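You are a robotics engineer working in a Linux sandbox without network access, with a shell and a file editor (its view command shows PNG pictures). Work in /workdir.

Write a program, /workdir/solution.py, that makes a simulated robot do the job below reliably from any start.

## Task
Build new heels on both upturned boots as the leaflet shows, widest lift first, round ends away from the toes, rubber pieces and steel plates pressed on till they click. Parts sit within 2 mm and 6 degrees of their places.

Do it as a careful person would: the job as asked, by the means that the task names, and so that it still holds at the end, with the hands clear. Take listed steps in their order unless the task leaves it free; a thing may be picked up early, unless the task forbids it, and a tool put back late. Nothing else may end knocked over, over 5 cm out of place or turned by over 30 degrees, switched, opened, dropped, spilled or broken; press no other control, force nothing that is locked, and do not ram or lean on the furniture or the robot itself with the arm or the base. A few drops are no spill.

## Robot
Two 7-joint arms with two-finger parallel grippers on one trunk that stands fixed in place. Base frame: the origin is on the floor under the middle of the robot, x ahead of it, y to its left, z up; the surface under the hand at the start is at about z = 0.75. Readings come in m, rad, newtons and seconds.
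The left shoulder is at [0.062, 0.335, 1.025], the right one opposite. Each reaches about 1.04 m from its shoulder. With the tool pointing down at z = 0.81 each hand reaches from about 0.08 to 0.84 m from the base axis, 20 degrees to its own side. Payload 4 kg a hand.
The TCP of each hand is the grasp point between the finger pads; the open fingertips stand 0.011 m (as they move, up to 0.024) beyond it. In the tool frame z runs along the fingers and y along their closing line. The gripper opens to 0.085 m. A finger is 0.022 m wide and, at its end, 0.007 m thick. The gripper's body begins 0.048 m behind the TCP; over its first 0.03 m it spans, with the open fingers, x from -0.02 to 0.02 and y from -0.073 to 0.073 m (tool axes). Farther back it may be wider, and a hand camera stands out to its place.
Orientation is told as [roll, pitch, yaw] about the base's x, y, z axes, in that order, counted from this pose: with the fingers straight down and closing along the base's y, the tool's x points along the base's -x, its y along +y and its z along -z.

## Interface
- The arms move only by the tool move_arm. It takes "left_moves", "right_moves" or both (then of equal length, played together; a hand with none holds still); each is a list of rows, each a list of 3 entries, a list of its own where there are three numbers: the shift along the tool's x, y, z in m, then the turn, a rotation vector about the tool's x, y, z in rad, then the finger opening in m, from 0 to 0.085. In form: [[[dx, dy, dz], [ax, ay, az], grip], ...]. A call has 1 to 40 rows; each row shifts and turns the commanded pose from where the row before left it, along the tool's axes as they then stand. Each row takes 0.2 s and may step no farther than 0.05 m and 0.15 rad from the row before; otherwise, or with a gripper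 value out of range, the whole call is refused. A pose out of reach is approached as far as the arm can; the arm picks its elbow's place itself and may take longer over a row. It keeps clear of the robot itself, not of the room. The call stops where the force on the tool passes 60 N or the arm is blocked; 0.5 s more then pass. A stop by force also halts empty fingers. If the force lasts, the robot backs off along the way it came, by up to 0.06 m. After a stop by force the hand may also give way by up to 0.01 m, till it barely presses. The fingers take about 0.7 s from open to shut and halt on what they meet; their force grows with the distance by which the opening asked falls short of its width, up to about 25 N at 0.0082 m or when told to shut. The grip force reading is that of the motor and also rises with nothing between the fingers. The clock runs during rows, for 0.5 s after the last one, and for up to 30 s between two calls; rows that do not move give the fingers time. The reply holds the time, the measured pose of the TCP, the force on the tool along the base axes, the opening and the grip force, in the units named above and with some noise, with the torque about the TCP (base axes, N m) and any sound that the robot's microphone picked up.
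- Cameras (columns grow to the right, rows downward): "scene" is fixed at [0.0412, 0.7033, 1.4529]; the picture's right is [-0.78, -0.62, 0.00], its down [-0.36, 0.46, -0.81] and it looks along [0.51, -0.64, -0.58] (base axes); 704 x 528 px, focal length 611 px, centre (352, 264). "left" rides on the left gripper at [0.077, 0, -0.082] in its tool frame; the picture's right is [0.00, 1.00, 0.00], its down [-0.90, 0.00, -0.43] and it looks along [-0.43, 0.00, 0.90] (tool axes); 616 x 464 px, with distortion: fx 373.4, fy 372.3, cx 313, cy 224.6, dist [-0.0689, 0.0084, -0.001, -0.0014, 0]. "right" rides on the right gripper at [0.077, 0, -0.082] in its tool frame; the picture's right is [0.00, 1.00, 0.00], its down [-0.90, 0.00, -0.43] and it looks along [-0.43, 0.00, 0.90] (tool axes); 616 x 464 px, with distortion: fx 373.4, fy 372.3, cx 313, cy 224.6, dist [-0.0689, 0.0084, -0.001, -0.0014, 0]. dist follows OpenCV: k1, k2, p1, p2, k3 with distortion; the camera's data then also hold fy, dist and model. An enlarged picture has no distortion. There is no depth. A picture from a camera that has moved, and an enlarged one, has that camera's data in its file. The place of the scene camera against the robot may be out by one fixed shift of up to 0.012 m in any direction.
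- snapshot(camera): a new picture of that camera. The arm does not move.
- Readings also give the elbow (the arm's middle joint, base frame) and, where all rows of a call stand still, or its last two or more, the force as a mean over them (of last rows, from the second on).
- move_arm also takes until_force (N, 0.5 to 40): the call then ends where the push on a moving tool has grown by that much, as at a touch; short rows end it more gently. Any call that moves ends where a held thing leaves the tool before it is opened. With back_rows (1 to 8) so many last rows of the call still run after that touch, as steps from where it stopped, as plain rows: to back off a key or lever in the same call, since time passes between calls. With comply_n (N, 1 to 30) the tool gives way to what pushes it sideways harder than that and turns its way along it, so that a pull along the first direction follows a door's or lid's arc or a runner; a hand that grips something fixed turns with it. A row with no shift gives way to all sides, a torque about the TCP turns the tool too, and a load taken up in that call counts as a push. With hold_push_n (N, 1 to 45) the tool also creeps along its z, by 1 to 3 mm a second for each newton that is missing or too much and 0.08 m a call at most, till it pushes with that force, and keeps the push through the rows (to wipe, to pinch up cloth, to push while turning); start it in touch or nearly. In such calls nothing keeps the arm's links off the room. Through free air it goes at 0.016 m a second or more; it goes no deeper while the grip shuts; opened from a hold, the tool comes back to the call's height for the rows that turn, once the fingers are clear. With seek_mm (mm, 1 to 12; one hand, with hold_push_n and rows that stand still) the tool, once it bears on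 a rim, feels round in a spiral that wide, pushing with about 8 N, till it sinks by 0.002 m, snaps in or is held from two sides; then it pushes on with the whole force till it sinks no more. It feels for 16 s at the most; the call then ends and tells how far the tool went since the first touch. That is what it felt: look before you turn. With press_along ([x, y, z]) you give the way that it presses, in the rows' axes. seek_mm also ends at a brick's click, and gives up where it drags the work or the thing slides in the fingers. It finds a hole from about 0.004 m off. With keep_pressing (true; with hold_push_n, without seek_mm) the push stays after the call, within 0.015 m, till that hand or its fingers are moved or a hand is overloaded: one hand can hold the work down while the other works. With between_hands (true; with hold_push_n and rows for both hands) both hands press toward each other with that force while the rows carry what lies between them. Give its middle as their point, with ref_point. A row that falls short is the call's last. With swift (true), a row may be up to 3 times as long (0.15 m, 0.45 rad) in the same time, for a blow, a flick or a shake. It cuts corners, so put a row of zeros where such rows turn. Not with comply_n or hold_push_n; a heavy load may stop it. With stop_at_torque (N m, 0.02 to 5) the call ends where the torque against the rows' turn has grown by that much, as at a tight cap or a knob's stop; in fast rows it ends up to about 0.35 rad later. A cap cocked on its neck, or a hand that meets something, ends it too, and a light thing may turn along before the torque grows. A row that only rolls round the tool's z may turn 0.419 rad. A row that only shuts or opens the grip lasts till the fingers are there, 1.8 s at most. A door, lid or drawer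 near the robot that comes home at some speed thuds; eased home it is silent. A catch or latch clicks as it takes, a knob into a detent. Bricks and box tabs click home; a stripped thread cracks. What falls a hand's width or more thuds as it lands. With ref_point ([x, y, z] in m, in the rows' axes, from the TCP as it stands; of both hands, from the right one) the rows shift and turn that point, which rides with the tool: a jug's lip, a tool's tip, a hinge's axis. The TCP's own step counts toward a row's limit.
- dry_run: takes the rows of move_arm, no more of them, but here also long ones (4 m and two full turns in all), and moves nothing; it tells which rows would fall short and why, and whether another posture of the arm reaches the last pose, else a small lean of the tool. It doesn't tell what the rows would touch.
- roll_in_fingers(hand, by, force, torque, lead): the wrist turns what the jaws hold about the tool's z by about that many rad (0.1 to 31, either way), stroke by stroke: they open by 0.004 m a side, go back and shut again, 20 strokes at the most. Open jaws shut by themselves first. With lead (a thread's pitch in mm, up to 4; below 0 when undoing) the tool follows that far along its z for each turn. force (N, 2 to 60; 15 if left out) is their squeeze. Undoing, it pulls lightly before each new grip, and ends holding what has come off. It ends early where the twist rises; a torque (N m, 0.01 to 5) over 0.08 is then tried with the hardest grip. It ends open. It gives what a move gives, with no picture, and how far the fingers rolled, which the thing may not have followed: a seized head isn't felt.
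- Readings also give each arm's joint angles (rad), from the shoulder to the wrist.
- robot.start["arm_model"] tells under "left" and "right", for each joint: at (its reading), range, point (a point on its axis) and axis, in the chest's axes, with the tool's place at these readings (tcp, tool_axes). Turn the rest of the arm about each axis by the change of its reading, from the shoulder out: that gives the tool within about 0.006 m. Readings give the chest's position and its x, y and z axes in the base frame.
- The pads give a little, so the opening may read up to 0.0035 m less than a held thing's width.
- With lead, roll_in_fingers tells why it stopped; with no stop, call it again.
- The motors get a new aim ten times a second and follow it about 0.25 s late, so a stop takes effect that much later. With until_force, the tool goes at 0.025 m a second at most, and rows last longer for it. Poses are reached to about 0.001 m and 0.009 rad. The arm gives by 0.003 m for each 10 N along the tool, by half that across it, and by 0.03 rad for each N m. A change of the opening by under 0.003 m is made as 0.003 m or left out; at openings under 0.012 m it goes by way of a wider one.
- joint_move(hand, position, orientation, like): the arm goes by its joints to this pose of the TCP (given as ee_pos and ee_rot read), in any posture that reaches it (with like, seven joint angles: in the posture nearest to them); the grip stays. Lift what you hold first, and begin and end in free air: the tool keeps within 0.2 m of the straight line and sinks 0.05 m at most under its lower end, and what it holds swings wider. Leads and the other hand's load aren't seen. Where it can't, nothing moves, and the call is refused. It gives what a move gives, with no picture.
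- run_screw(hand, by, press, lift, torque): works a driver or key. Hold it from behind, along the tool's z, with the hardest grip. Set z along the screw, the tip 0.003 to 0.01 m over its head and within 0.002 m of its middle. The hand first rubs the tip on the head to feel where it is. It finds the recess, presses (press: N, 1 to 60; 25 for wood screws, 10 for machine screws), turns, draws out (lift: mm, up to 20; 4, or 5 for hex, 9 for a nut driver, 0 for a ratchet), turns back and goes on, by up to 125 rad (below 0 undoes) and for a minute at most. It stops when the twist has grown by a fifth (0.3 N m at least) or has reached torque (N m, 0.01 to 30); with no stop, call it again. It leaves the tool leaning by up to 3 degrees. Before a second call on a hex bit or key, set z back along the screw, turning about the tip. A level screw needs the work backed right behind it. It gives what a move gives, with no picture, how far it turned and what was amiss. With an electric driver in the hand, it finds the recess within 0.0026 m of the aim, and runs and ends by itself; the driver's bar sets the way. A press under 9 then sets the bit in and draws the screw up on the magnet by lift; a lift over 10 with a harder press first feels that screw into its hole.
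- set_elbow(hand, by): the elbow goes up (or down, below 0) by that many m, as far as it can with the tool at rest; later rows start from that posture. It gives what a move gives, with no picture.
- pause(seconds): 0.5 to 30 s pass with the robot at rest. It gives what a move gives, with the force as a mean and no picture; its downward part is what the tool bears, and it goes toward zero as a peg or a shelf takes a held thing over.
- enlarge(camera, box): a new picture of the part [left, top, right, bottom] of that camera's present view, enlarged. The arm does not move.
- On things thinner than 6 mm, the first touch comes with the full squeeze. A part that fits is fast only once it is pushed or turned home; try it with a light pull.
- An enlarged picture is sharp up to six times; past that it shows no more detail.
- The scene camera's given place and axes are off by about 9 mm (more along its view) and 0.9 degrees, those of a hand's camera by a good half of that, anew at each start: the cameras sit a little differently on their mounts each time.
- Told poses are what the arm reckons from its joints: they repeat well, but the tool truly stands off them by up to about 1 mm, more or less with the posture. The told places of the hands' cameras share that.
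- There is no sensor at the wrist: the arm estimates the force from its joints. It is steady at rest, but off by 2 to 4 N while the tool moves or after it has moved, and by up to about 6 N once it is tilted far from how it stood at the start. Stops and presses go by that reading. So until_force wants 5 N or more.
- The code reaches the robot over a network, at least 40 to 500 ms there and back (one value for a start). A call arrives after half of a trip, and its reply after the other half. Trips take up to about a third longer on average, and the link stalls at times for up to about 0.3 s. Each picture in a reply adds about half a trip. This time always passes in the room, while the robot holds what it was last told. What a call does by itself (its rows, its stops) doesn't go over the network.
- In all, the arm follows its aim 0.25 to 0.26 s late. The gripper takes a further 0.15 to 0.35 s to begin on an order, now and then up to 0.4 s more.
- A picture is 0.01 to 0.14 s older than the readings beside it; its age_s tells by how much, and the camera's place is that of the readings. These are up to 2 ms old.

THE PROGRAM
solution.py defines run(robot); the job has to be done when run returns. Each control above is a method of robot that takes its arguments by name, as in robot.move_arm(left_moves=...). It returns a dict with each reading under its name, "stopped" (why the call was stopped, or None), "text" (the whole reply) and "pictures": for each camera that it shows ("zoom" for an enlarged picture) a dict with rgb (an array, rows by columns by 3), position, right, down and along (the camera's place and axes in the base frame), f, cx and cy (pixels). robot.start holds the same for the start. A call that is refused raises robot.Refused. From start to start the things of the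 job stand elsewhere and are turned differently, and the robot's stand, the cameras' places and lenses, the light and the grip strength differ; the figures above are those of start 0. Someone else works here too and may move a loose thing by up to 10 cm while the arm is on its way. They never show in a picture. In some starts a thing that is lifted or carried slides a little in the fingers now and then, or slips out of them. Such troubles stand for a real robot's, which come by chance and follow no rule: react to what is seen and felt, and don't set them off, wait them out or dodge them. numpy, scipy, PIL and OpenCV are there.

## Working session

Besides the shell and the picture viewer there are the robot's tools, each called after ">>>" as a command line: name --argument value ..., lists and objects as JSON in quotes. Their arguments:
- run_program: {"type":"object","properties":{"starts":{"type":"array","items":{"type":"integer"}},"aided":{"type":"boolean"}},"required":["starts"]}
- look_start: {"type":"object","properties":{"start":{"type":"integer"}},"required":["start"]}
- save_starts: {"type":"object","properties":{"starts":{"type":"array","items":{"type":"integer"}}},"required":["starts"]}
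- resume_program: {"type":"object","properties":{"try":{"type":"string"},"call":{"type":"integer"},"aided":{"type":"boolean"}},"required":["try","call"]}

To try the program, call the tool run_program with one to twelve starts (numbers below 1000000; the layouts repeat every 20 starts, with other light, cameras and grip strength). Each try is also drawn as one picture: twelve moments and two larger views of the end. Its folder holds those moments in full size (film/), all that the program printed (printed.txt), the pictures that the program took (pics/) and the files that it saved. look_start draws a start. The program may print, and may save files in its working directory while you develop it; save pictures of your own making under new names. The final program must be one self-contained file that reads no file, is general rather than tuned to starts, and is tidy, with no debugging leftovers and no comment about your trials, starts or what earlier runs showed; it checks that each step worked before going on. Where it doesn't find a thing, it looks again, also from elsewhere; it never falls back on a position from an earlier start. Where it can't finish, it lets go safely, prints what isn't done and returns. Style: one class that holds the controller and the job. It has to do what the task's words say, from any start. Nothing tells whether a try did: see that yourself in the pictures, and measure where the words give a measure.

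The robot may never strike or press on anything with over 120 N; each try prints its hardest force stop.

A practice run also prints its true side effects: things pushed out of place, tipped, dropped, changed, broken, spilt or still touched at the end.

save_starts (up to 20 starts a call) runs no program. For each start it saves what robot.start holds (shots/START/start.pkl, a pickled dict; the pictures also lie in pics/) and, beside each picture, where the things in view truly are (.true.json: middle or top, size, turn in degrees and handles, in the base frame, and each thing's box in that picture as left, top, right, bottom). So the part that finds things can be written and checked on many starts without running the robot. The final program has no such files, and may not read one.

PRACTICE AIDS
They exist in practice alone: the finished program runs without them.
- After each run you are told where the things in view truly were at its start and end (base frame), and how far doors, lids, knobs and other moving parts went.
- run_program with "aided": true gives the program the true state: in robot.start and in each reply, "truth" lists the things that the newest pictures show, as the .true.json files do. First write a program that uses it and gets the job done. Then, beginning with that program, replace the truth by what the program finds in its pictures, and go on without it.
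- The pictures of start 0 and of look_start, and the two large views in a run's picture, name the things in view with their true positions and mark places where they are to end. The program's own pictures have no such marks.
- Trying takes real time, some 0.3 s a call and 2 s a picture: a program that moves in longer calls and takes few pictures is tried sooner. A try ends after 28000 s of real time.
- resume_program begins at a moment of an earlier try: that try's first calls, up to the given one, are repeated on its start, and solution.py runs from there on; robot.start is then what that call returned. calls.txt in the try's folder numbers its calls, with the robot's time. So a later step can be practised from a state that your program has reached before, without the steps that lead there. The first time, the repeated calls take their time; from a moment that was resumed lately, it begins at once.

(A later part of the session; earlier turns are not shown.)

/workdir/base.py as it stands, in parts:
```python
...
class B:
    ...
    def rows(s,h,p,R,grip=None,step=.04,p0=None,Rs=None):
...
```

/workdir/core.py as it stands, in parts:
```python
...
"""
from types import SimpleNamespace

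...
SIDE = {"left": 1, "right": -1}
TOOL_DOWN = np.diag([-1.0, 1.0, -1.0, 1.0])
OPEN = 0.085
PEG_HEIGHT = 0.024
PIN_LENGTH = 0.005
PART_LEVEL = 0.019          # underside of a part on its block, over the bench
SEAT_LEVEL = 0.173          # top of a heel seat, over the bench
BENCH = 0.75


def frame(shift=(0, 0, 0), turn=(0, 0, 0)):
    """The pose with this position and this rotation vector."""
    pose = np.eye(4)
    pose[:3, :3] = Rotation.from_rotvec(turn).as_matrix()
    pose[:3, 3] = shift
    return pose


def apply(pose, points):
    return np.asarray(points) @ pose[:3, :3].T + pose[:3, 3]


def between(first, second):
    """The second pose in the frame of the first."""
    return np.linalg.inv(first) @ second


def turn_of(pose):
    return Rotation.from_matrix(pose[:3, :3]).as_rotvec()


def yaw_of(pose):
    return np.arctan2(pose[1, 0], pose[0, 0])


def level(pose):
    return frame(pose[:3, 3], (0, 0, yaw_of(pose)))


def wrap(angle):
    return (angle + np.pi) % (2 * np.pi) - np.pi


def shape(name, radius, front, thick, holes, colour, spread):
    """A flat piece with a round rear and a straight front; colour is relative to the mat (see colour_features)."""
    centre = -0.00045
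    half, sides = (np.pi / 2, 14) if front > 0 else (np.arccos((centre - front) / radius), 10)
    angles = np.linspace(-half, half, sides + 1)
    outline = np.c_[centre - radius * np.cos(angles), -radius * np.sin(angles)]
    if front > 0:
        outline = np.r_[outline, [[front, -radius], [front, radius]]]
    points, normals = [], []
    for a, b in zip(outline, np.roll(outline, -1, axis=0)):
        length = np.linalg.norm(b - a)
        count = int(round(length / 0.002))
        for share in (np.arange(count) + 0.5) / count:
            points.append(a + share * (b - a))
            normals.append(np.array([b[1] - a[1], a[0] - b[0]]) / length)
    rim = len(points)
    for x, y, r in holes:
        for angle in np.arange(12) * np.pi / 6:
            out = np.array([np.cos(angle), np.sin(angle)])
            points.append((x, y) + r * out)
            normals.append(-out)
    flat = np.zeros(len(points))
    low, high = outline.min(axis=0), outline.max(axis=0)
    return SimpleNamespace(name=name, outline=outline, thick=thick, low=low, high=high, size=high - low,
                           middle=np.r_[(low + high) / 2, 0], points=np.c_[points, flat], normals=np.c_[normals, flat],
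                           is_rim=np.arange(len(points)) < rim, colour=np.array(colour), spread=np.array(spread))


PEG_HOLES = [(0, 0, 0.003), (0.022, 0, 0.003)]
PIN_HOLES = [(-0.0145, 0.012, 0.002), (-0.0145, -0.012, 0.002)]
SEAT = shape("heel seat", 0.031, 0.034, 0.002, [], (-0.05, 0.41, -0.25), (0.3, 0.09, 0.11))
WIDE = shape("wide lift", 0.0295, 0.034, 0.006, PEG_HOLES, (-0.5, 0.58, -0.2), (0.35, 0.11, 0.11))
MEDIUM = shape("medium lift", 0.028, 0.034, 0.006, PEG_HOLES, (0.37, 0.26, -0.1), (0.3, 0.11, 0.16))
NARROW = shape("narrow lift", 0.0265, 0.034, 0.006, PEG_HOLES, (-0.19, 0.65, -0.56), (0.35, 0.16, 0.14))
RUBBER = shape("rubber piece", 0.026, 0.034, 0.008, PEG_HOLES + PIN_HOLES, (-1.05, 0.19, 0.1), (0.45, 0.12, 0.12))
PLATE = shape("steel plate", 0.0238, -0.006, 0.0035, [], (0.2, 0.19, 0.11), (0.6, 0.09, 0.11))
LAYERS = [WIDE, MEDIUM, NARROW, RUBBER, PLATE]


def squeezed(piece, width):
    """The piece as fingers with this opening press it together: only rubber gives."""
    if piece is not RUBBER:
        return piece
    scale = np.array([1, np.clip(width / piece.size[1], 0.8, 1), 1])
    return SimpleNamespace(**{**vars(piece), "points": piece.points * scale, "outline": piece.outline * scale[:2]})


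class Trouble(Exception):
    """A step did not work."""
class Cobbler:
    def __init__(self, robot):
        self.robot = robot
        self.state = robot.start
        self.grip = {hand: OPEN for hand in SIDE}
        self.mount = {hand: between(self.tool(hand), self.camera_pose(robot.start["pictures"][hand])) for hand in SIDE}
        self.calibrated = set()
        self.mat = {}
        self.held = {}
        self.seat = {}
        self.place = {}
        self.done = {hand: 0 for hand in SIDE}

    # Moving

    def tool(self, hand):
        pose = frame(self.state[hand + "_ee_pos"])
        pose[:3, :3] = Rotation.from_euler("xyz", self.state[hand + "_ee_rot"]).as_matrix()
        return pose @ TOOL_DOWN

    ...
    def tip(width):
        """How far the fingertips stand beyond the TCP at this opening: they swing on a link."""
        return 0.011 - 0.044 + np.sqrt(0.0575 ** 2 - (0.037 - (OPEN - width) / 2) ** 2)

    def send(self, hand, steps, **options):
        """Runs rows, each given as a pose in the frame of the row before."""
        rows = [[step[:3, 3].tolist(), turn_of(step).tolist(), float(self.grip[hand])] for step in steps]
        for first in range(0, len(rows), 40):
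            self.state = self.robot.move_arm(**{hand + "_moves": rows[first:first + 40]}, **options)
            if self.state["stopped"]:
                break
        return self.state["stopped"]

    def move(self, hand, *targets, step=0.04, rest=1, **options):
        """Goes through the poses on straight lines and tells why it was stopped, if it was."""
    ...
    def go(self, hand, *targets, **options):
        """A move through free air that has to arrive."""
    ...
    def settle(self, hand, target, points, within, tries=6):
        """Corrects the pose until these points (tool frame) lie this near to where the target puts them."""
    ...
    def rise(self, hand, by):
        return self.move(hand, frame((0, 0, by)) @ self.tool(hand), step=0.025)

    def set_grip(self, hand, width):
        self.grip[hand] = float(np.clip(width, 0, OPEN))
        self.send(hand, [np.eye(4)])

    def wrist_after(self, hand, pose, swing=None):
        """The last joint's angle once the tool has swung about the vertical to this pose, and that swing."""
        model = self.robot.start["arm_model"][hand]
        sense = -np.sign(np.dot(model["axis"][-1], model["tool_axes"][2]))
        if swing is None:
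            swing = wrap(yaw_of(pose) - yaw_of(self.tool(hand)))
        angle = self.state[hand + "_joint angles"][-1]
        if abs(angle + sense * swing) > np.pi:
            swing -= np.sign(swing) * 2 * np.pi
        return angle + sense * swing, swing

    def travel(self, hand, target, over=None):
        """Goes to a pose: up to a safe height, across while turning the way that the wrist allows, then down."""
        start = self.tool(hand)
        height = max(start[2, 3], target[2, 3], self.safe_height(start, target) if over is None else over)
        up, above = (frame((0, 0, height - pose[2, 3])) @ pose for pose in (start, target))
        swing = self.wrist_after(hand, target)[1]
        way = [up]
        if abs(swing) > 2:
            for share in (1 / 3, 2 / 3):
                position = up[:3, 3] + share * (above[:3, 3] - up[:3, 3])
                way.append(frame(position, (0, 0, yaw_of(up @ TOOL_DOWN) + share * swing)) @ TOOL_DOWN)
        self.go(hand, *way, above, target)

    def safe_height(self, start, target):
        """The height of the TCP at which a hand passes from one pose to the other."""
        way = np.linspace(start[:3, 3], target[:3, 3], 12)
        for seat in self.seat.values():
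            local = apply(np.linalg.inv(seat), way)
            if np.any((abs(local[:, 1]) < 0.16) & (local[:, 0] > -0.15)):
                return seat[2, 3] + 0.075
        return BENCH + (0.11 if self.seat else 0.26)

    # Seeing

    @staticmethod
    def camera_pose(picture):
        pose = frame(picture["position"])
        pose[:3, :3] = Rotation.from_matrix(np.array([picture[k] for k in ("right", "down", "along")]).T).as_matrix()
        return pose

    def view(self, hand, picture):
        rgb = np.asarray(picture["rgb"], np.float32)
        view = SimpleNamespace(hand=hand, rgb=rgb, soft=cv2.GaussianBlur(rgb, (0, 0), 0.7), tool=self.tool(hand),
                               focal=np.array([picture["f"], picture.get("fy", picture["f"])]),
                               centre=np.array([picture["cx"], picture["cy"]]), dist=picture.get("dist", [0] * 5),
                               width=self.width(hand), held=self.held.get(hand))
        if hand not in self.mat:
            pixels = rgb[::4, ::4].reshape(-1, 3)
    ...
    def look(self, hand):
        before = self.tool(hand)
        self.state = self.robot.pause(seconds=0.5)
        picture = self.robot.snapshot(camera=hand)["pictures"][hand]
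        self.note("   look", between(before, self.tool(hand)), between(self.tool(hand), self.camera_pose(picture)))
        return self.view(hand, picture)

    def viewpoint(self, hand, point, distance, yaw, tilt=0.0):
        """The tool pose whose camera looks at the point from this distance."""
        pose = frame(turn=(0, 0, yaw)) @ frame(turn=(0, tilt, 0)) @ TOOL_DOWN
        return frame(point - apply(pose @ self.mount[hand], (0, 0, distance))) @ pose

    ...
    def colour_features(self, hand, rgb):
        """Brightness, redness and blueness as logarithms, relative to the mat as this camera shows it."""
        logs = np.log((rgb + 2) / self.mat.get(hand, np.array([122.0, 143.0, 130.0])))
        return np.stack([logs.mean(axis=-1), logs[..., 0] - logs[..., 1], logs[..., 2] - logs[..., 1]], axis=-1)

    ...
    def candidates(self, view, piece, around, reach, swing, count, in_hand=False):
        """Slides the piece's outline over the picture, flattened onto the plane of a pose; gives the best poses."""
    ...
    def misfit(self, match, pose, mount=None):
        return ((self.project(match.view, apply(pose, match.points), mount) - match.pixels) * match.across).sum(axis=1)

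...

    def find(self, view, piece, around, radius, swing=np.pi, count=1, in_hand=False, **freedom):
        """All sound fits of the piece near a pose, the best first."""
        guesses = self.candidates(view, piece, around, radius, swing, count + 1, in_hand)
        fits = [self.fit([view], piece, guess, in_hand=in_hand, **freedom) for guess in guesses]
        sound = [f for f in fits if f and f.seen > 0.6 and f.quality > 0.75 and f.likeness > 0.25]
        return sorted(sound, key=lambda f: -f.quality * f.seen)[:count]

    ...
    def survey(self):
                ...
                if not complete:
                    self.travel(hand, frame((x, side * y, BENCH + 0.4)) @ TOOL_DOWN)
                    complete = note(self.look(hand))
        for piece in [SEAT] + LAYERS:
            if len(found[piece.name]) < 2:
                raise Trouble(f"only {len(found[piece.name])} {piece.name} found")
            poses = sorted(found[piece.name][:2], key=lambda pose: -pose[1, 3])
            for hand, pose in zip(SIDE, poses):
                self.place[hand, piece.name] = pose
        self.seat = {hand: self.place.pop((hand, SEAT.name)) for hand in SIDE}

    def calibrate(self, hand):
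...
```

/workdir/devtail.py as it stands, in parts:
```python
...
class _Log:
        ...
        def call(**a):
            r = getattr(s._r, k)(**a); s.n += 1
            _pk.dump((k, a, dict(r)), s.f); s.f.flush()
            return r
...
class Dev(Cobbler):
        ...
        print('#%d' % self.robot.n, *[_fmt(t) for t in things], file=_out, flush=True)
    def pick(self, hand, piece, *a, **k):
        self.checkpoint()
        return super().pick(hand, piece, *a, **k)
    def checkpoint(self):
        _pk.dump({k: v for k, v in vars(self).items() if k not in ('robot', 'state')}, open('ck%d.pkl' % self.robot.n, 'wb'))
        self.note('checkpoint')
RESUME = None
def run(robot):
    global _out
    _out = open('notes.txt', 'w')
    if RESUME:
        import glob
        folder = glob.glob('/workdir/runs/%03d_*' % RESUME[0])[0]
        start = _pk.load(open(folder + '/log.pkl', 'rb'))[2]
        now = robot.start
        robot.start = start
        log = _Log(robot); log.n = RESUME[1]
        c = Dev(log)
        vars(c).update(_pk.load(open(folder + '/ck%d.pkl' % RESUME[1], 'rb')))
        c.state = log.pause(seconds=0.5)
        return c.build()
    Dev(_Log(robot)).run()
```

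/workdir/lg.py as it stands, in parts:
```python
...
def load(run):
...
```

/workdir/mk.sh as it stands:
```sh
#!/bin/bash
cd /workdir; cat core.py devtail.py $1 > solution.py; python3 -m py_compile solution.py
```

```bash
cd /workdir && python3 - <<'EOF'
s=open('core.py').read()
head=s[:s.index('    def find(self, view, piece, around, radius')]
def rep(a,b):
    global head
    assert head.count(a)==1,(a,head.count(a))
    head=head.replace(a,b)
rep('from types import SimpleNamespace','from itertools import product\nfrom types import SimpleNamespace')
rep('''PART_LEVEL = 0.019          # underside of a part on its block, over the bench
SEAT_LEVEL = 0.173          # top of a heel seat, over the bench
BENCH = 0.75
''','''BENCH = 0.75
MAT_LEVEL = BENCH + 0.009
BLOCK_HEIGHT = 0.01
SEAT_LEVEL = BENCH + 0.173

# Boxes as pairs of opposite corners: a boot in its seat's frame, a hand behind its fingers in the tool frame.
BOOT = np.array([[(-0.04, -0.037, -0.17), (0.08, 0.037, 0.03)], [(0.08, -0.053, -0.1), (0.235, 0.053, 0.03)]])
HAND = np.array([[(-0.02, -0.073, -0.1), (0.02, 0.073, -0.048)], [(-0.04, -0.04, -0.3), (0.04, 0.04, -0.078)],
                 [(0.04, -0.025, -0.125), (0.105, 0.025, -0.07)]])
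''')
rep('''def wrap(angle):''','''def lean_of(pose):
    return np.arccos(np.clip(pose[2, 2], -1, 1))


def raised(pose, height):
    return frame((0, 0, height)) @ pose


def turned(pose, point, turn):
    """The pose turned about one of its own points."""
    return pose @ frame(point, turn) @ frame(-np.asarray(point))


def wrap(angle):''')
rep('0.0238, -0.006, 0.0035','0.0237, -0.0056, 0.0035')
rep('''LAYERS = [WIDE, MEDIUM, NARROW, RUBBER, PLATE]
''','''LAYERS = [WIDE, MEDIUM, NARROW, RUBBER, PLATE]
SNAP_FITS = (RUBBER.name, PLATE.name)
''')
rep('''        self.mat = {}
        self.held = {}
        self.seat = {}
        self.place = {}
        self.done = {hand: 0 for hand in SIDE}
''','''        self.mat = {}                               # the mat's colour in each camera
        self.home = {}                              # where each part lay on its block
        self.place = {}                             # where each loose part was last seen
        self.held = {}                              # the piece in each hand and its pose in the tool frame
        self.seat = {}
        self.extra = {hand: 0.0 for hand in SIDE}   # how much farther the fingertips reach than the camera reckons
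        self.done = {hand: 0 for hand in SIDE}
        self.clicked = False
''')
rep('''    def tool(self, hand):''','''    def call(self, control, **arguments):
        """Uses a control of the robot, keeps its readings and listens for a click."""
        reply = getattr(self.robot, control)(**arguments)
        self.clicked |= any(sound in str(reply.get("heard")) for sound in ("snap", "click"))
        if "left_ee_pos" in reply:
            self.state = reply
        return reply

    def tool(self, hand):''')
rep('''            self.state = self.robot.move_arm(**{hand + "_moves": rows[first:first + 40]}, **options)
            if self.state["stopped"]:''','''            if self.call("move_arm", **{hand + "_moves": rows[first:first + 40]}, **options)["stopped"]:''')
rep('''        before = self.tool(hand)
        self.state = self.robot.pause(seconds=0.5)
        picture = self.robot.snapshot(camera=hand)["pictures"][hand]
        self.note("   look", between(before, self.tool(hand)), between(self.tool(hand), self.camera_pose(picture)))
        return self.view(hand, picture)''','''        self.call("pause", seconds=0.5)
        return self.view(hand, self.call("snapshot", camera=hand)["pictures"][hand])''')
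rep('''        return self.move(hand, frame((0, 0, by)) @ self.tool(hand), step=0.025)''','''        return self.move(hand, raised(self.tool(hand), by), step=0.025)''')
rep('''    def wrist_after(self, hand, pose, swing=None):''','''    def wrist_after(self, hand, pose):''')
rep('''        if swing is None:
            swing = wrap(yaw_of(pose) - yaw_of(self.tool(hand)))''','''        swing = wrap(yaw_of(pose) - yaw_of(self.tool(hand)))''')
rep('''    def travel(self, hand, target, over=None):''','''    def travel(self, hand, target):''')
rep('''self.safe_height(start, target) if over is None else over)
        up, above = (frame((0, 0, height - pose[2, 3])) @ pose for pose in (start, target))''','''self.safe_height(start, target))
        up, above = (raised(pose, height - pose[2, 3]) for pose in (start, target))''')
rep('''        return BENCH + (0.11 if self.seat else 0.26)
''','''        return BENCH + (0.11 if self.seat else 0.26)

    def clearance(self, pose, width):
        """How far a hand with this opening stays from the boots."""
        half = width / 2 + 0.012
        boxes = np.r_[HAND, [[(-0.011, -half, -0.048), (0.011, half, self.tip(width))]]]
        shares = np.array(list(product(np.linspace(0, 1, 5), repeat=3)))
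        points = apply(pose, np.concatenate([low + shares * (high - low) for low, high in boxes]))
        local = np.concatenate([apply(np.linalg.inv(seat), points) for seat in self.seat.values()])
        return min(np.maximum(low - local, local - high).max(axis=1).min() for low, high in BOOT)

    def park(self, hand):
        """Takes the hand up over its own parts, out of the other's way."""
        x, y, _ = np.mean([self.home[hand, piece.name][:3, 3] for piece in LAYERS], axis=0)
        yaw = yaw_of(self.tool(hand) @ TOOL_DOWN)
        self.travel(hand, frame((x - 0.03, y + SIDE[hand] * 0.07, BENCH + 0.29), (0, 0, yaw)) @ TOOL_DOWN)
''')
tail='''    def find(self, view, piece, around, radius, swing=np.pi, count=1, least=0.75, in_hand=False, **freedom):
        """The sound fits of the piece near a pose, the best first."""
        guesses = self.candidates(view, piece, around, radius, swing, count + 1, in_hand)
        fits = [self.fit([view], piece, guess, in_hand=in_hand, **freedom) for guess in guesses]
        sound = [f for f in fits if f and f.seen > 0.6 and f.quality > least and f.likeness > 0.25]
        return sorted(sound, key=lambda f: -f.quality * f.seen)[:count]

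    def find_leaning(self, view, piece, around, radius, swing, leans, **options):
        """The best fit of a piece that may lean in one of these ways, or None."""
        fits = []
        for lean in leans:
            fits += self.find(view, piece, turned(around, piece.middle, lean), radius, swing, **options)
            if fits and fits[-1].quality > 0.9:
                break
        return max(fits, key=lambda fit: fit.quality, default=None)

    def scan(self, view, piece, top, **options):
        """The fits of the piece anywhere in the picture, with its top face at about this height."""
        camera = view.tool @ self.mount[view.hand]
        drop = camera[2, 3] - top
        middle = camera[:3, 3] - camera[:3, 2] * drop / camera[2, 2]
        return self.find(view, piece, frame(middle - piece.middle), 0.8 * drop, count=3, height=0.008, **options)

    def note(self, *things):
        pass

    # Finding the work

    def survey(self):
        """Finds two of each part and gives each hand those on its side."""
        found = {piece.name: [] for piece in LAYERS}

        def take_in(view):
            for piece in LAYERS:
                known = found[piece.name]
                if len(known) < 2:
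                    for fit in self.scan(view, piece, MAT_LEVEL + BLOCK_HEIGHT + piece.thick):
                        if all(np.linalg.norm(between(pose, fit.pose)[:2, 3]) > 0.12 for pose in known):
                            known.append(level(fit.pose))

        def missing():
            return [name for name, known in found.items() if len(known) < 2]

        for hand in SIDE:
            take_in(self.view(hand, self.robot.start["pictures"][hand]))
        for (y, x), hand in product(product((0.2, 0.35, 0.08), (0.45, 0.55, 0.35)), SIDE):
            if missing():
                self.travel(hand, frame((x, SIDE[hand] * y, BENCH + 0.4)) @ TOOL_DOWN)
                take_in(self.look(hand))
        if missing():
            raise Trouble("not found twice: " + ", ".join(missing()))
        for name, known in found.items():
            for hand, pose in zip(SIDE, sorted(known[:2], key=lambda pose: -pose[1, 3])):
                self.home[hand, name] = pose

    def calibrate(self, hand):
        """Finds how the camera really sits on the hand, from views of the lying parts from several sides."""
        pieces = LAYERS[:4]
        middle = np.mean([apply(self.home[hand, p.name], p.middle) for p in pieces], axis=0)
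        sightings, views = [], []

        def unpack(values):
            mount = self.mount[hand] @ frame(values[:3], values[3:6])
            return mount, [self.home[hand, p.name] @ frame(v[:3], (0, 0, v[3]))
                           for p, v in zip(pieces, values[6:].reshape(-1, 4))]

        def errors(values):
            mount, poses = unpack(values)
            return [self.misfit(match, poses[k], mount) * np.sqrt(match.weight) for k, match in sightings]

        def enough():
            return len({id(match.view) for _, match in sightings}) >= 5 and len(sightings) >= 10

        values = np.zeros(6 + 4 * len(pieces))
        for yaw, tilt, distance in [(0, 0.4, 0.31), (0.25, -0.2, 0.34), (0.5, 0.2, 0.31), (1, -0.2, 0.34), (1, 0.35, 0.31),
                                    (0.75, 0.1, 0.33), (0.5, -0.2, 0.35), (0.2, 0.2, 0.33)]:
            self.travel(hand, self.viewpoint(hand, middle, distance, SIDE[hand] * yaw * np.pi, tilt))
            views.append(self.look(hand))
            for k, piece in enumerate(pieces):
                for fit in self.find(views[-1], piece, self.home[hand, piece.name], 0.035, 0.35, lean=0.02):
                    sightings.append((k, fit.matches[0]))
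            while enough():
                values = least_squares(lambda v: np.concatenate(errors(v) + [10 * v]), values,
                                       loss="soft_l1", f_scale=0.5, x_scale=0.001).x
                spread = [np.sqrt(np.mean(error ** 2)) for error in errors(values)]
                if max(spread) < 0.7:
                    break
                sightings.pop(int(np.argmax(spread)))
            if enough():
                break
        else:
            raise Trouble(f"the {hand} camera could not be calibrated")
        self.note("calibrated", hand, values[:6] * 1000, len(sightings), max(spread))
        self.mount[hand], poses = unpack(values)
        self.calibrated.add(hand)
        for piece, pose in zip(pieces, poses):
            self.home[hand, piece.name] = pose
        plate = self.home[hand, PLATE.name]
        plate = raised(plate, self.block_level(hand) + PLATE.thick - plate[2, 3])
        fits = [fit for view in views for fit in self.find(view, PLATE, plate, 0.035, 0.35, height=1e-5)]
        self.home[hand, PLATE.name] = level(max(fits, key=lambda fit: fit.quality).pose) if fits else plate
        self.place.update({key: pose for key, pose in self.home.items() if key[0] == hand})
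        self.note("homes", *[self.home[hand, p.name] for p in LAYERS])

    def block_level(self, hand):
        """The height of the blocks that the parts lie on, as this hand's camera sees it."""
        return np.median([self.home[hand, piece.name][2, 3] - piece.thick for piece in LAYERS[:4]])

    def top(self, hand):
        """The uppermost finished layer of a heel and its height over the seat."""
        layers = LAYERS[:self.done[hand]]
        return (layers or [SEAT])[-1], sum(layer.thick for layer in layers)

    def find_boots(self, hand):
        """Finds the two heels, side by side, from above; they stand between the two sets of parts."""
        middle = np.mean([self.home[side, name][:3, 3] for side in SIDE for name in SNAP_FITS], axis=0)
        for x, y, tilt in [(0, 0, 0.1), (-0.08, 0, 0.4), (0.06, 0, 0.2), (0, 0.1, 0.2), (0, -0.1, 0.2), (-0.15, 0, 0.2)]:
            self.travel(hand, self.viewpoint(hand, (middle[0] + x, middle[1] + y, SEAT_LEVEL), 0.25, np.pi, tilt))
            view = self.look(hand)
            seats = [[raised(level(fit.pose), -height) for fit in self.scan(view, piece, SEAT_LEVEL + height, least=0.7)]
                     for piece, height in map(self.top, SIDE)]
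            self.note("boots", *seats[0])
            for left, right in product(*seats):
                gap = between(left, right)
                if abs(yaw_of(gap)) < 0.2 and abs(gap[0, 3]) < 0.03 and -0.2 < gap[1, 3] < -0.08 and left[1, 3] > right[1, 3]:
                    self.seat = {"left": left, "right": right}
                    return
        raise Trouble("the boots were not found")

    def goal(self, hand):
        """The place of the layer that this hand adds next."""
        return raised(self.seat[hand], self.top(hand)[1] + LAYERS[self.done[hand]].thick)

    def is_on_heel(self, hand, pose):
        """Whether the next layer, in this pose, has its holes on the pegs or its pins in the holes."""
        piece = LAYERS[self.done[hand]]
        error = between(self.goal(hand) @ frame(piece.middle), pose @ frame(piece.middle))
        return (np.linalg.norm(error[:2, 3]) < 0.003 and abs(yaw_of(error)) < 0.1 and lean_of(error) < 0.25
                and -0.004 < error[2, 3] < self.entry(hand) - 0.001)

    def entry(self, hand):
        """How high over its place the next layer is when its holes meet the pegs or its pins the holes."""
        return PIN_LENGTH if LAYERS[self.done[hand]] is PLATE else PEG_HEIGHT - self.top(hand)[1]

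    def measure(self, hand, piece, around, radius, swing):
        """The pose of a lying piece from a new picture, or None; it counts as level unless it clearly leans."""
        view = self.look(hand)
        fit = self.find_leaning(view, piece, level(around), radius, swing, [(0, 0, 0)])
        if not fit or fit.quality < 0.85:
            leans = [(0, 0, 0), *(size * np.array([np.cos(a), np.sin(a), 0]) for size in (0.25, 0.5) for a in np.arange(8) * np.pi / 4)]
            leaning = self.find_leaning(view, piece, level(around), radius, swing, leans, lean=0.15, reach=0.003)
            if leaning and lean_of(leaning.pose) > 0.08 and leaning.quality > (fit.quality + 0.08 if fit else 0):
                fit = leaning
        if fit and piece is PLATE and self.is_on_block(hand, piece, fit.pose):
            guess = raised(level(fit.pose), self.block_level(hand) + piece.thick - fit.pose[2, 3])
            self.note("plate free", fit)
            fit = self.fit([view], piece, guess, height=1e-5, reach=0.003)
        self.note("measured", hand, fit)
        return fit and fit.pose

    def is_on_block(self, hand, piece, pose):
        offset = between(self.home[hand, piece.name], pose)[:3, 3]
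        return np.linalg.norm(offset[:2]) < 0.012 and abs(offset[2]) < 0.006 and lean_of(pose) < 0.08

    def search(self, hand, piece, near):
        """Looks for a lost piece from above, ever farther from this point, and yields where it may be."""
        other = next(side for side in SIDE if side != hand)
        index = [layer.name for layer in LAYERS].index(piece.name)
        twin = self.seat[other] if self.done[other] > index else self.place[other, piece.name]
        grid = [apply(self.seat[hand], (x, SIDE[hand] * y, 0)) for x in (-0.2, -0.05, 0.12) for y in (-0.03, 0.12, 0.28)]
        for x, y, _ in [near] + sorted(grid, key=lambda point: np.linalg.norm((point - near)[:2])):
            try:
                self.travel(hand, self.viewpoint(hand, (x, y, MAT_LEVEL), 0.36, np.pi, 0.35))
            except Trouble:
                continue
            view = self.look(hand)
            levels = [MAT_LEVEL + 0.004 + piece.thick]
            if any(np.linalg.norm(seat[:2, 3] - (x, y)) < 0.16 for seat in self.seat.values()):
                levels += [self.seat[hand][2, 3] + piece.thick, self.seat[hand][2, 3] + PEG_HEIGHT + piece.thick]
            fits = [fit for top in levels for fit in self.scan(view, piece, top, least=0.55, lean=0.2, reach=0.004)]
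            self.note("search", hand, *fits)
            for fit in sorted(fits, key=lambda fit: -fit.quality * fit.likeness):
                if np.linalg.norm(between(twin, fit.pose)[:2, 3]) > 0.025:
                    yield fit.pose

    def locate(self, hand, piece):
        """Brings the open hand over the piece and measures it, searching for it if it is not where it was."""
        last = self.place[hand, piece.name]
        for guess in chain([last], self.search(hand, piece, apply(last, piece.middle))):
            target, width = self.grasp(hand, piece, guess)
            self.grip[hand] = min(width + 0.02, OPEN)
            self.travel(hand, target @ frame((0, 0, -0.06)))
            pose = self.measure(hand, piece, guess, 0.03, 0.35)
            if pose is not None:
                self.place[hand, piece.name] = pose
                return pose
        raise Trouble(f"the {hand} {piece.name} is nowhere to be seen")

    # Handling

    def hold(self, hand, piece, overhang, way=0):
        """One of four ways to take a piece by its edges, the one for fitting first: the tool in its frame, and the span."""
        across, along = ((0.011, 0, 0), piece.size[1]), (piece.middle, piece.size[0])
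        outward = np.pi + SIDE[hand] * np.pi / 2
        if piece is PLATE:
            ways = [(along, outward), (along, -outward), (along, outward), (along, -outward)]
        else:
            ways = [(across, np.pi), (across, 0), (along, outward), (along, -outward)]
        (point, width), yaw = ways[way]
        height = self.tip(width) + self.extra[hand] - piece.thick - overhang
        return frame(np.add(point, (0, 0, height)), (0, 0, yaw)) @ TOOL_DOWN, width

    def grasp(self, hand, piece, pose):
        """The tool pose that takes the lying piece and keeps the hand off the boots, and the span that it grips."""
        overhang = piece.overhang if self.is_on_block(hand, piece, pose) else -0.0005
        if piece is PLATE:
            pose = frame(apply(pose, piece.middle), (0, 0, yaw_of(pose))) @ frame(-piece.middle)
        options = []
        for lean, way in product((0, 0.3, -0.3, 0.6, -0.6), range(4)):
            tool, width = self.hold(hand, piece, overhang - 0.011 * np.sin(abs(lean)), way)
            tool = turned(pose @ tool, (0, 0, self.tip(width)), (0, lean, 0))
            if abs(self.wrist_after(hand, tool)[0]) < 2.95:
                options.append((min(self.clearance(tool, width + 0.02), 0.006), -len(options), tool, width))
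        return max(options, key=lambda option: option[:2])[2:]

    def pick(self, hand, piece):
        """Takes the piece that the hand hovers over."""
        pose = self.place[hand, piece.name]
        target, width = self.grasp(hand, piece, pose)
        self.go(hand, target @ frame((0, 0, -0.03)), rest=0)
        self.go(hand, target, step=0.01, until_force=15)
        self.settle(hand, target, [(0, 0, self.tip(width))], 0.001)
        seen = self.measure(hand, piece, pose, 0.01, 0.1)
        if seen is None or np.linalg.norm(between(pose, seen)[:3, 3]) > 0.005:
            raise Trouble(f"the {hand} {piece.name} is no longer between the fingers")
        self.set_grip(hand, 0)
        self.held[hand] = piece, between(self.tool(hand), seen)
        self.note("gripped", self.width(hand), between(TOOL_DOWN, self.held[hand][1]))
        if not -0.006 < self.width(hand) - width < 0.003:
            del self.held[hand]
            raise Trouble(f"the fingers did not close well on the {hand} {piece.name}")
        self.go(hand, self.tool(hand) @ frame((0, 0, -0.03)), step=0.02)
        self.check_held(hand, self.look(hand))

    def check_held(self, hand, view):
        """Measures how the piece now lies in the fingers; it may have slid, or swung about their closing line."""
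        piece, pose = self.held[hand]
        closing = pose[1, :3]
        fit = self.find_leaning(view, squeezed(piece, view.width), view.tool @ pose, 0.012, 0.1,
                                [swing * closing for swing in (0, 0.15, -0.15, 0.3, -0.3, 0.5, -0.5)],
                                least=0.65, in_hand=True, lean=0.04 + 0.16 * abs(closing[:2]), reach=0.003)
        if fit is None or view.width < 0.008:
            raise Trouble(f"the {hand} {piece.name} is not seen in the fingers")
        self.held[hand] = piece, between(view.tool, fit.pose)
        self.note("held", hand, fit, between(TOOL_DOWN, self.held[hand][1]), self.overhang(hand))

    def overhang(self, hand):
        """How far the fingertips stand out beyond the underside of the held piece."""
        piece, pose = self.held[hand]
        half, reach = self.width(hand) / 2, self.tip(self.width(hand)) + self.extra[hand]
        corners = [(x, y, reach) for x in (-0.011, 0.011) for y in (-half, half)]
        return -piece.thick - apply(np.linalg.inv(pose), corners)[:, 2].min()

    def check_hold_fits(self, hand):
        piece, pose = self.held[hand]
        error = pose @ self.hold(hand, piece, piece.overhang)[0]
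        if np.linalg.norm(turn_of(error)) > 0.3 or self.overhang(hand) > min(self.entry(hand) - 0.002, 0.008):
            raise Trouble(f"the {hand} {piece.name} lies badly in the fingers")

    def release(self, hand):
        """Opens the fingers and draws them back."""
        self.set_grip(hand, self.width(hand) + 0.014)
        self.held.pop(hand, None)
        self.move(hand, self.tool(hand) @ frame((0, 0, -0.05)), step=0.025)

    def put_back(self, hand):
        """Sets the held piece level on its block."""
        piece, pose = self.held[hand]
        home = self.home[hand, piece.name]
        yaws = (0, np.pi) if piece is PLATE else (0, 0.8, -0.8, 1.6, -1.6, np.pi)
        places = [turned(home, piece.middle, (0, 0, yaw)) for yaw in yaws]
        place = max(places, key=lambda place: min(self.clearance(place @ np.linalg.inv(pose), self.width(hand) + 0.014), 0.006)
                    - (abs(self.wrist_after(hand, place @ np.linalg.inv(pose))[0]) > 2.95))
        target = place @ np.linalg.inv(pose)
        self.travel(hand, raised(target, 0.03))
        self.move(hand, raised(target, -0.01), step=0.003, rest=0, until_force=8)
        self.place[hand, piece.name] = place
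        self.release(hand)

    def free_hand(self, hand):
        """Leaves the hand empty and in free air; what it still holds goes back on its block."""
        while hand in self.held:
            self.call("pause", seconds=1.0)
            piece, pose = self.held[hand]
            if self.width(hand) < 0.008:
                below = level(self.tool(hand) @ pose)
                self.place[hand, piece.name] = None, below
                del self.held[hand]
            else:
                self.put_back(hand)
        self.set_grip(hand, max(self.width(hand) + 0.014, 0.04))
        self.rise(hand, 0.04)

    # Building

    def check_heel(self, hand, view):
        """Measures the top of the heel in a view from above and gives the place of the next layer."""
        below, height = self.top(hand)
        fits = self.find(view, below, raised(self.seat[hand], height), 0.012, 0.1, least=0.6, height=0.01 if below is SEAT else 0.001)
        if not fits:
            return None
        self.note("below", hand, fits[0], between(self.seat[hand], fits[0].pose))
        seen = raised(level(fits[0].pose), -height)
        if below is SEAT or below is RUBBER or np.linalg.norm(between(self.seat[hand], seen)[:2, 3]) > 0.002:
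            self.seat[hand] = seen if below is SEAT else raised(seen, self.seat[hand][2, 3] - seen[2, 3])
        return self.goal(hand)

    def put_on(self, hand, piece):
        """Lowers the held piece onto the pegs, or with its pins into their holes, and lets go of it there."""
        entry = self.entry(hand)

        def carrying(height):
            return raised(self.goal(hand), height) @ np.linalg.inv(self.held[hand][1])

        self.check_hold_fits(hand)
        for _ in range(3):
            self.travel(hand, carrying(entry + 0.03) @ frame((-0.05, 0, 0)))
            view = self.look(hand)
            self.check_held(hand, view)
            if self.check_heel(hand, view) is not None:
                break
            self.find_boots(hand)
        else:
            raise Trouble(f"the {hand} heel is not seen")
        self.go(hand, carrying(entry + 0.02), carrying(entry + 0.004), step=0.02)
        for x, y in [(0, 0), (0, 0), (0, 0.001), (0, -0.001), (0.001, 0), (-0.001, 0)]:
            self.check_held(hand, self.look(hand))
            self.check_hold_fits(hand)
            holes = [(x, y, -piece.thick) for x, y, _ in (PIN_HOLES if piece is PLATE else PEG_HOLES)]
            aside = frame((x, y, 0))
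            self.settle(hand, aside @ carrying(entry + 0.003), apply(self.held[hand][1], holes), 0.0005)
            self.note("aimed", between(self.goal(hand), self.tool(hand) @ self.held[hand][1]))
            self.move(hand, aside @ carrying(-0.006), step=0.002, rest=0, until_force=10)
            height = between(self.goal(hand), self.tool(hand) @ self.held[hand][1] @ frame(piece.middle))[2, 3] + self.extra[hand] * 0
            self.note("lowered", between(self.goal(hand), self.tool(hand) @ self.held[hand][1]), self.state[hand + "_contact_force"], self.clicked)
            if self.width(hand) < 0.008:
                raise Trouble(f"the {hand} {piece.name} slipped out of the fingers")
            if self.clicked or height < entry - 0.0015:
                self.place[hand, piece.name] = self.goal(hand)
                self.release(hand)
                return
            self.go(hand, carrying(entry + 0.004), step=0.02)
        raise Trouble(f"the {hand} {piece.name} does not go on")

    def press(self, hand, piece, force):
        """Pushes the piece down with the fingertips, which straddle the pegs."""
        width = 0.0 if piece is PLATE else 0.02
        self.grip[hand] = width
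        tool = self.hold(hand, piece, 0)[0]
        tool[2, 3] = self.tip(width) + self.extra[hand]
        target = self.goal(hand) @ tool
        self.travel(hand, raised(target, self.entry(hand) + 0.015))
        self.set_grip(hand, width)
        self.go(hand, raised(target, self.entry(hand) + 0.003))
        self.move(hand, raised(target, -0.03), step=0.003, rest=0, until_force=force)
        self.call("pause", seconds=0.5)
        self.note("pressed", between(target, self.tool(hand)), self.state[hand + "_contact_force"], self.width(hand), self.clicked)
        if piece is RUBBER and self.clicked:
            self.extra[hand] += self.tool(hand)[2, 3] - target[2, 3]
        self.rise(hand, 0.02)

    def inspect(self, hand, piece):
        """Looks at the newly set piece and tells how high over its place it lies."""
        goal = self.goal(hand)
        tool, width = self.hold(hand, piece, 0)
        self.grip[hand] = min(width + 0.03, OPEN)
        for height, aside in [(0.045, 0), (0.05, -0.05)]:
            self.travel(hand, raised(goal @ tool, height) @ frame((aside, 0, 0)))
            view = self.look(hand)
            fit = self.find_leaning(view, piece, goal, 0.012, 0.1, [(0, 0, 0)], least=0.65)
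            self.note("result", hand, fit, fit and between(goal, fit.pose))
            if fit and self.is_on_heel(hand, fit.pose):
                return fit.pose[2, 3] - goal[2, 3]
        raise Trouble(f"the {hand} {piece.name} does not sit on the heel")

    def secure(self, hand, piece):
        """Presses the piece on till it clicks, or till it lies flat if it is a lift."""
        for force in (32, 40, 40, None):
            gap = self.inspect(hand, piece)
            if self.clicked if piece.name in SNAP_FITS else gap < 0.0025:
                return
            if force:
                self.press(hand, piece, force)
        raise Trouble(f"the {hand} {piece.name} does not go home")

    def add_layer(self, hand, piece):
        """Fits one piece, beginning anew after each mishap."""
        for _ in range(8):
            try:
                self.clicked = False
                if not self.is_on_heel(hand, self.locate(hand, piece)):
                    self.pick(hand, piece)
                    self.put_on(hand, piece)
                self.secure(hand, piece)
                self.done[hand] += 1
                return
            except Trouble as trouble:
                print(f"Trying again: {trouble}.")
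                self.note("TROUBLE", trouble)
                self.free_hand(hand)
        raise Trouble(f"the {hand} {piece.name} could not be fitted")

    def build(self):
        for count, piece in enumerate(LAYERS):
            for hand in SIDE:
                if self.done[hand] == count:
                    self.add_layer(hand, piece)
                    self.park(hand)

    def run(self):
        self.survey()
        for hand in SIDE:
            self.park(hand)
        for hand in SIDE:
            self.calibrate(hand)
            self.park(hand)
        self.find_boots("left")
        self.build()


def run(robot):
    Cobbler(robot).run()
'''
s=head+tail
s=s.replace('from itertools import product','from itertools import chain, product')
s=s.replace('def shape(name, radius, front, thick, holes, colour, spread):\n    """A flat piece with a round rear and a straight front; colour is relative to the mat (see colour_features)."""','''def shape(name, radius, front, thick, holes, overhang, colour, spread):
    """A flat piece with a round rear and a straight front.

    The fingertips that take it reach overhang beyond its underside; colour is told as in colour_features.
    """''')
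s=s.replace('is_rim=np.arange(len(points)) < rim, colour=np.array(colour), spread=np.array(spread))','is_rim=np.arange(len(points)) < rim, overhang=overhang,\n                           colour=np.array(colour), spread=np.array(spread))')
s=s.replace('0.002, [], (-0.05','0.002, [], 0, (-0.05').replace('0.006, PEG_HOLES, (','0.006, PEG_HOLES, 0.004, (').replace('PEG_HOLES + PIN_HOLES, (','PEG_HOLES + PIN_HOLES, 0.0005, (').replace('0.0035, [], (0.2','0.0035, [], 0.0015, (0.2')
# lost piece bookkeeping
s=s.replace('''                below = level(self.tool(hand) @ pose)
                self.place[hand, piece.name] = None, below
''','''                self.place[hand, piece.name] = self.tool(hand) @ pose
                self.lost.add(hand)
''')
s=s.replace('''        for guess in chain([last], self.search(hand, piece, apply(last, piece.middle))):''','''        for guess in chain([] if hand in self.lost else [last], self.search(hand, piece, apply(last, piece.middle))):''')
s=s.replace('''                self.place[hand, piece.name] = pose
                return pose''','''                self.place[hand, piece.name] = pose
                self.lost.discard(hand)
                return pose''')
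s=s.replace('''        self.seat = {}
''','''        self.lost = set()                           # the hands that have dropped their piece
        self.seat = {}
''',1)
s=s.replace(" + self.extra[hand] * 0","")
open('core.py','w').write(s)
d=open('devtail.py').read()
d=d.replace('''    def pick(self, hand, piece, *a, **k):
        self.checkpoint()
        return super().pick(hand, piece, *a, **k)''','''    def locate(self, hand, piece, *a, **k):
        self.checkpoint()
        return super().locate(hand, piece, *a, **k)''')
d=d.replace("        vars(c).update(_pk.load(open(folder + '/ck%d.pkl' % RESUME[1], 'rb')))","        vars(c).update(_pk.load(open(folder + '/ck%d.pkl' % RESUME[1], 'rb')))")
open('devtail.py','w').write(d)
EOF
./mk.sh; python3 -m pyflakes solution.py 2>/dev/null | head
```

```text
(no output)
```

```bash
cd /workdir && python3 - <<'EOF'
s=open('core.py').read()
s=s.replace("if self.clicked or height < entry - 0.0015:","if self.clicked or height < (entry + max(self.overhang(hand), 0.0015)) / 2:")
open('core.py','w').write(s)
EOF
./mk.sh
```

```text
(no output)
```

>>> run_program --starts '[0,1]' --aided true

```text
start 0: the program crashed; ended at 565 s after 395 calls; force stops 0; side effects: none; picture: runs/011_start0/film.png
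truly, at the start (base frame, m): wide heel lift middle [0.348, 0.2, 0.772], turned -84.0 degrees; medium heel lift middle [0.349, 0.295, 0.772], turned -90.0 degrees; narrow heel lift middle [0.45, 0.2, 0.772], turned -96.0 degrees; wide heel lift middle [0.348, -0.17, 0.772], turned -96.0 degrees; medium heel lift middle [0.349, -0.265, 0.772], turned -90.0 degrees; narrow heel lift middle [0.449, -0.17, 0.772], turned -84.0 degrees; rubber top piece middle [0.45, 0.295, 0.773], turned -90.0 degrees; steel heel plate middle [0.546, 0.247, 0.768], turned -90.0 degrees; rubber top piece middle [0.45, -0.265, 0.773], turned -90.0 degrees; steel heel plate middle [0.546, -0.217, 0.768], turned -90.0 degrees; boot last stand middle [0.562, 0.015, 0.853], turned -90.0 degrees; heeling board middle [0.495, 0.015, 0.759], turned -90.0 degrees
truly, at the end (base frame, m): wide heel lift middle [0.468, 0.077, 0.926], turned -90.0 degrees; medium heel lift middle [0.469, 0.077, 0.932], turned -90.0 degrees; narrow heel lift middle [0.47, 0.077, 0.938], turned -90.0 degrees; wide heel lift middle [0.469, -0.047, 0.926], turned -90.0 degrees; medium heel lift middle [0.469, -0.047, 0.932], turned -90.0 degrees; narrow heel lift middle [0.47, -0.047, 0.938], turned -90.0 degrees; rubber top piece middle [0.47, 0.077, 0.945], turned -90.0 degrees; steel heel plate middle [0.453, 0.08, 0.954], turned -89.0 degrees; rubber top piece middle [0.47, -0.047, 0.945], turned -90.0 degrees; boot last stand middle [0.562, 0.015, 0.853], turned -90.0 degrees; heeling board middle [0.495, 0.015, 0.759], turned -90.0 degrees; beige rag middle [0.442, -0.469, 0.767], its own corners [[0.453, -0.475, 0.753], [0.525, -0.516, 0.753], [0.374, -0.572, 0.757], [0.37, -0.429, 0.753]], 38% lying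 open; black-bristled shoe brush middle [0.581, -0.431, 0.768], turned -108.0 degrees; boot heel leaflet middle [0.838, 0.185, 0.883], turned -89.0 degrees; black polish lid middle [0.61, 0.41, 0.764], turned -80.0 degrees; brass wire brush middle [0.572, -0.601, 0.76], turned -83.0 degrees
Trying again: the left steel plate does not sit on the heel.
Trying again: the left steel plate is no longer between the fingers.
Trying again: the left steel plate is no longer between the fingers.
Trying again: the left steel plate is no longer between the fingers.
Trying again: the left steel plate is no longer between the fingers.
Trying again: the left steel plate is no longer between the fingers.
Trying again: the left steel plate is no longer between the fingers.
Trying again: the left steel plate is no longer between the fingers.
Traceback (most recent call last):
  File "solution.py", line 934, in run
    Dev(_Log(robot)).run()
    ~~~~~~~~~~~~~~~~~~~~^^
  File "solution.py", line 883, in run
    self.build()
    ~~~~~~~~~~^^
  File "solution.py", line 872, in build
    self.add_layer(hand, piece)
    ~~~~~~~~~~~~~~^^^^^^^^^^^^^
  File "solution.py", line 866, in add_layer
    raise Trouble(f"the {hand} {piece.name} could not be fitted")
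<run_path>.Trouble: the left steel plate could not be fitted

start 1: the program crashed; ended at 692 s after 412 calls; force stops 0; side effects: hl plate0 is still touched; picture: runs/011_start1/film.png
truly, at the start (base frame, m): wide heel lift middle [0.448, 0.2, 0.772], turned -84.0 degrees; medium heel lift middle [0.449, 0.295, 0.772], turned -90.0 degrees; narrow heel lift middle [0.55, 0.2, 0.772], turned -96.0 degrees; wide heel lift middle [0.448, -0.17, 0.772], turned -96.0 degrees; medium heel lift middle [0.449, -0.265, 0.772], turned -90.0 degrees; narrow heel lift middle [0.549, -0.17, 0.772], turned -84.0 degrees; rubber top piece middle [0.55, 0.295, 0.773], turned -90.0 degrees; steel heel plate middle [0.646, 0.247, 0.768], turned -90.0 degrees; rubber top piece middle [0.55, -0.265, 0.773], turned -90.0 degrees; steel heel plate middle [0.646, -0.217, 0.768], turned -90.0 degrees; boot last stand middle [0.662, 0.015, 0.853], turned -90.0 degrees; heeling board middle [0.595, 0.015, 0.759], turned -90.0 degrees
truly, at the end (base frame, m): wide heel lift middle [0.568, 0.077, 0.926], turned -90.0 degrees; medium heel lift middle [0.569, 0.077, 0.932], turned -91.0 degrees; narrow heel lift middle [0.57, 0.077, 0.938], turned -91.0 degrees; wide heel lift middle [0.569, -0.047, 0.926], turned -90.0 degrees; rubber top piece middle [0.57, 0.077, 0.945], turned -90.0 degrees; steel heel plate middle [0.732, 0.076, 1.004], turned 138.0 degrees; rubber top piece middle [0.57, -0.047, 0.945], turned -90.0 degrees; steel heel plate middle [0.646, -0.217, 0.768], turned -90.0 degrees; boot last stand middle [0.662, 0.015, 0.853], turned -90.0 degrees; heeling board middle [0.595, 0.015, 0.759], turned -90.0 degrees; boot heel leaflet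 middle [0.926, 0.164, 0.883], turned -91.0 degrees; beige rag middle [0.542, -0.469, 0.767], its own corners [[0.553, -0.475, 0.753], [0.625, -0.516, 0.753], [0.474, -0.572, 0.757], [0.47, -0.429, 0.753]], 38% lying open; black-bristled shoe brush middle [0.681, -0.431, 0.768], turned -108.0 degrees; black polish lid middle [0.71, 0.41, 0.764], turned -80.0 degrees; black polish tin middle [0.71, 0.41, 0.758], turned -80.0 degrees; brass wire brush middle [0.672, -0.601, 0.76], turned -83.0 degrees
Trying again: the left steel plate does not sit on the heel.
Trying again: the fingers did not close well on the left steel plate.
Trying again: the fingers did not close well on the left steel plate.
Trying again: the fingers did not close well on the left steel plate.
Trying again: the left steel plate is no longer between the fingers.
Trying again: the fingers did not close well on the left steel plate.
Trying again: the fingers did not close well on the left steel plate.
Trying again: the left hand did not reach its aim.
Traceback (most recent call last):
  File "solution.py", line 934, in run
    Dev(_Log(robot)).run()
    ~~~~~~~~~~~~~~~~~~~~^^
  File "solution.py", line 883, in run
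    self.build()
    ~~~~~~~~~~^^
  File "solution.py", line 872, in build
    self.add_layer(hand, piece)
    ~~~~~~~~~~~~~~^^^^^^^^^^^^^
  File "solution.py", line 866, in add_layer
    raise Trouble(f"the {hand} {piece.name} could not be fitted")
<run_path>.Trouble: the left steel plate could not be fitted
```

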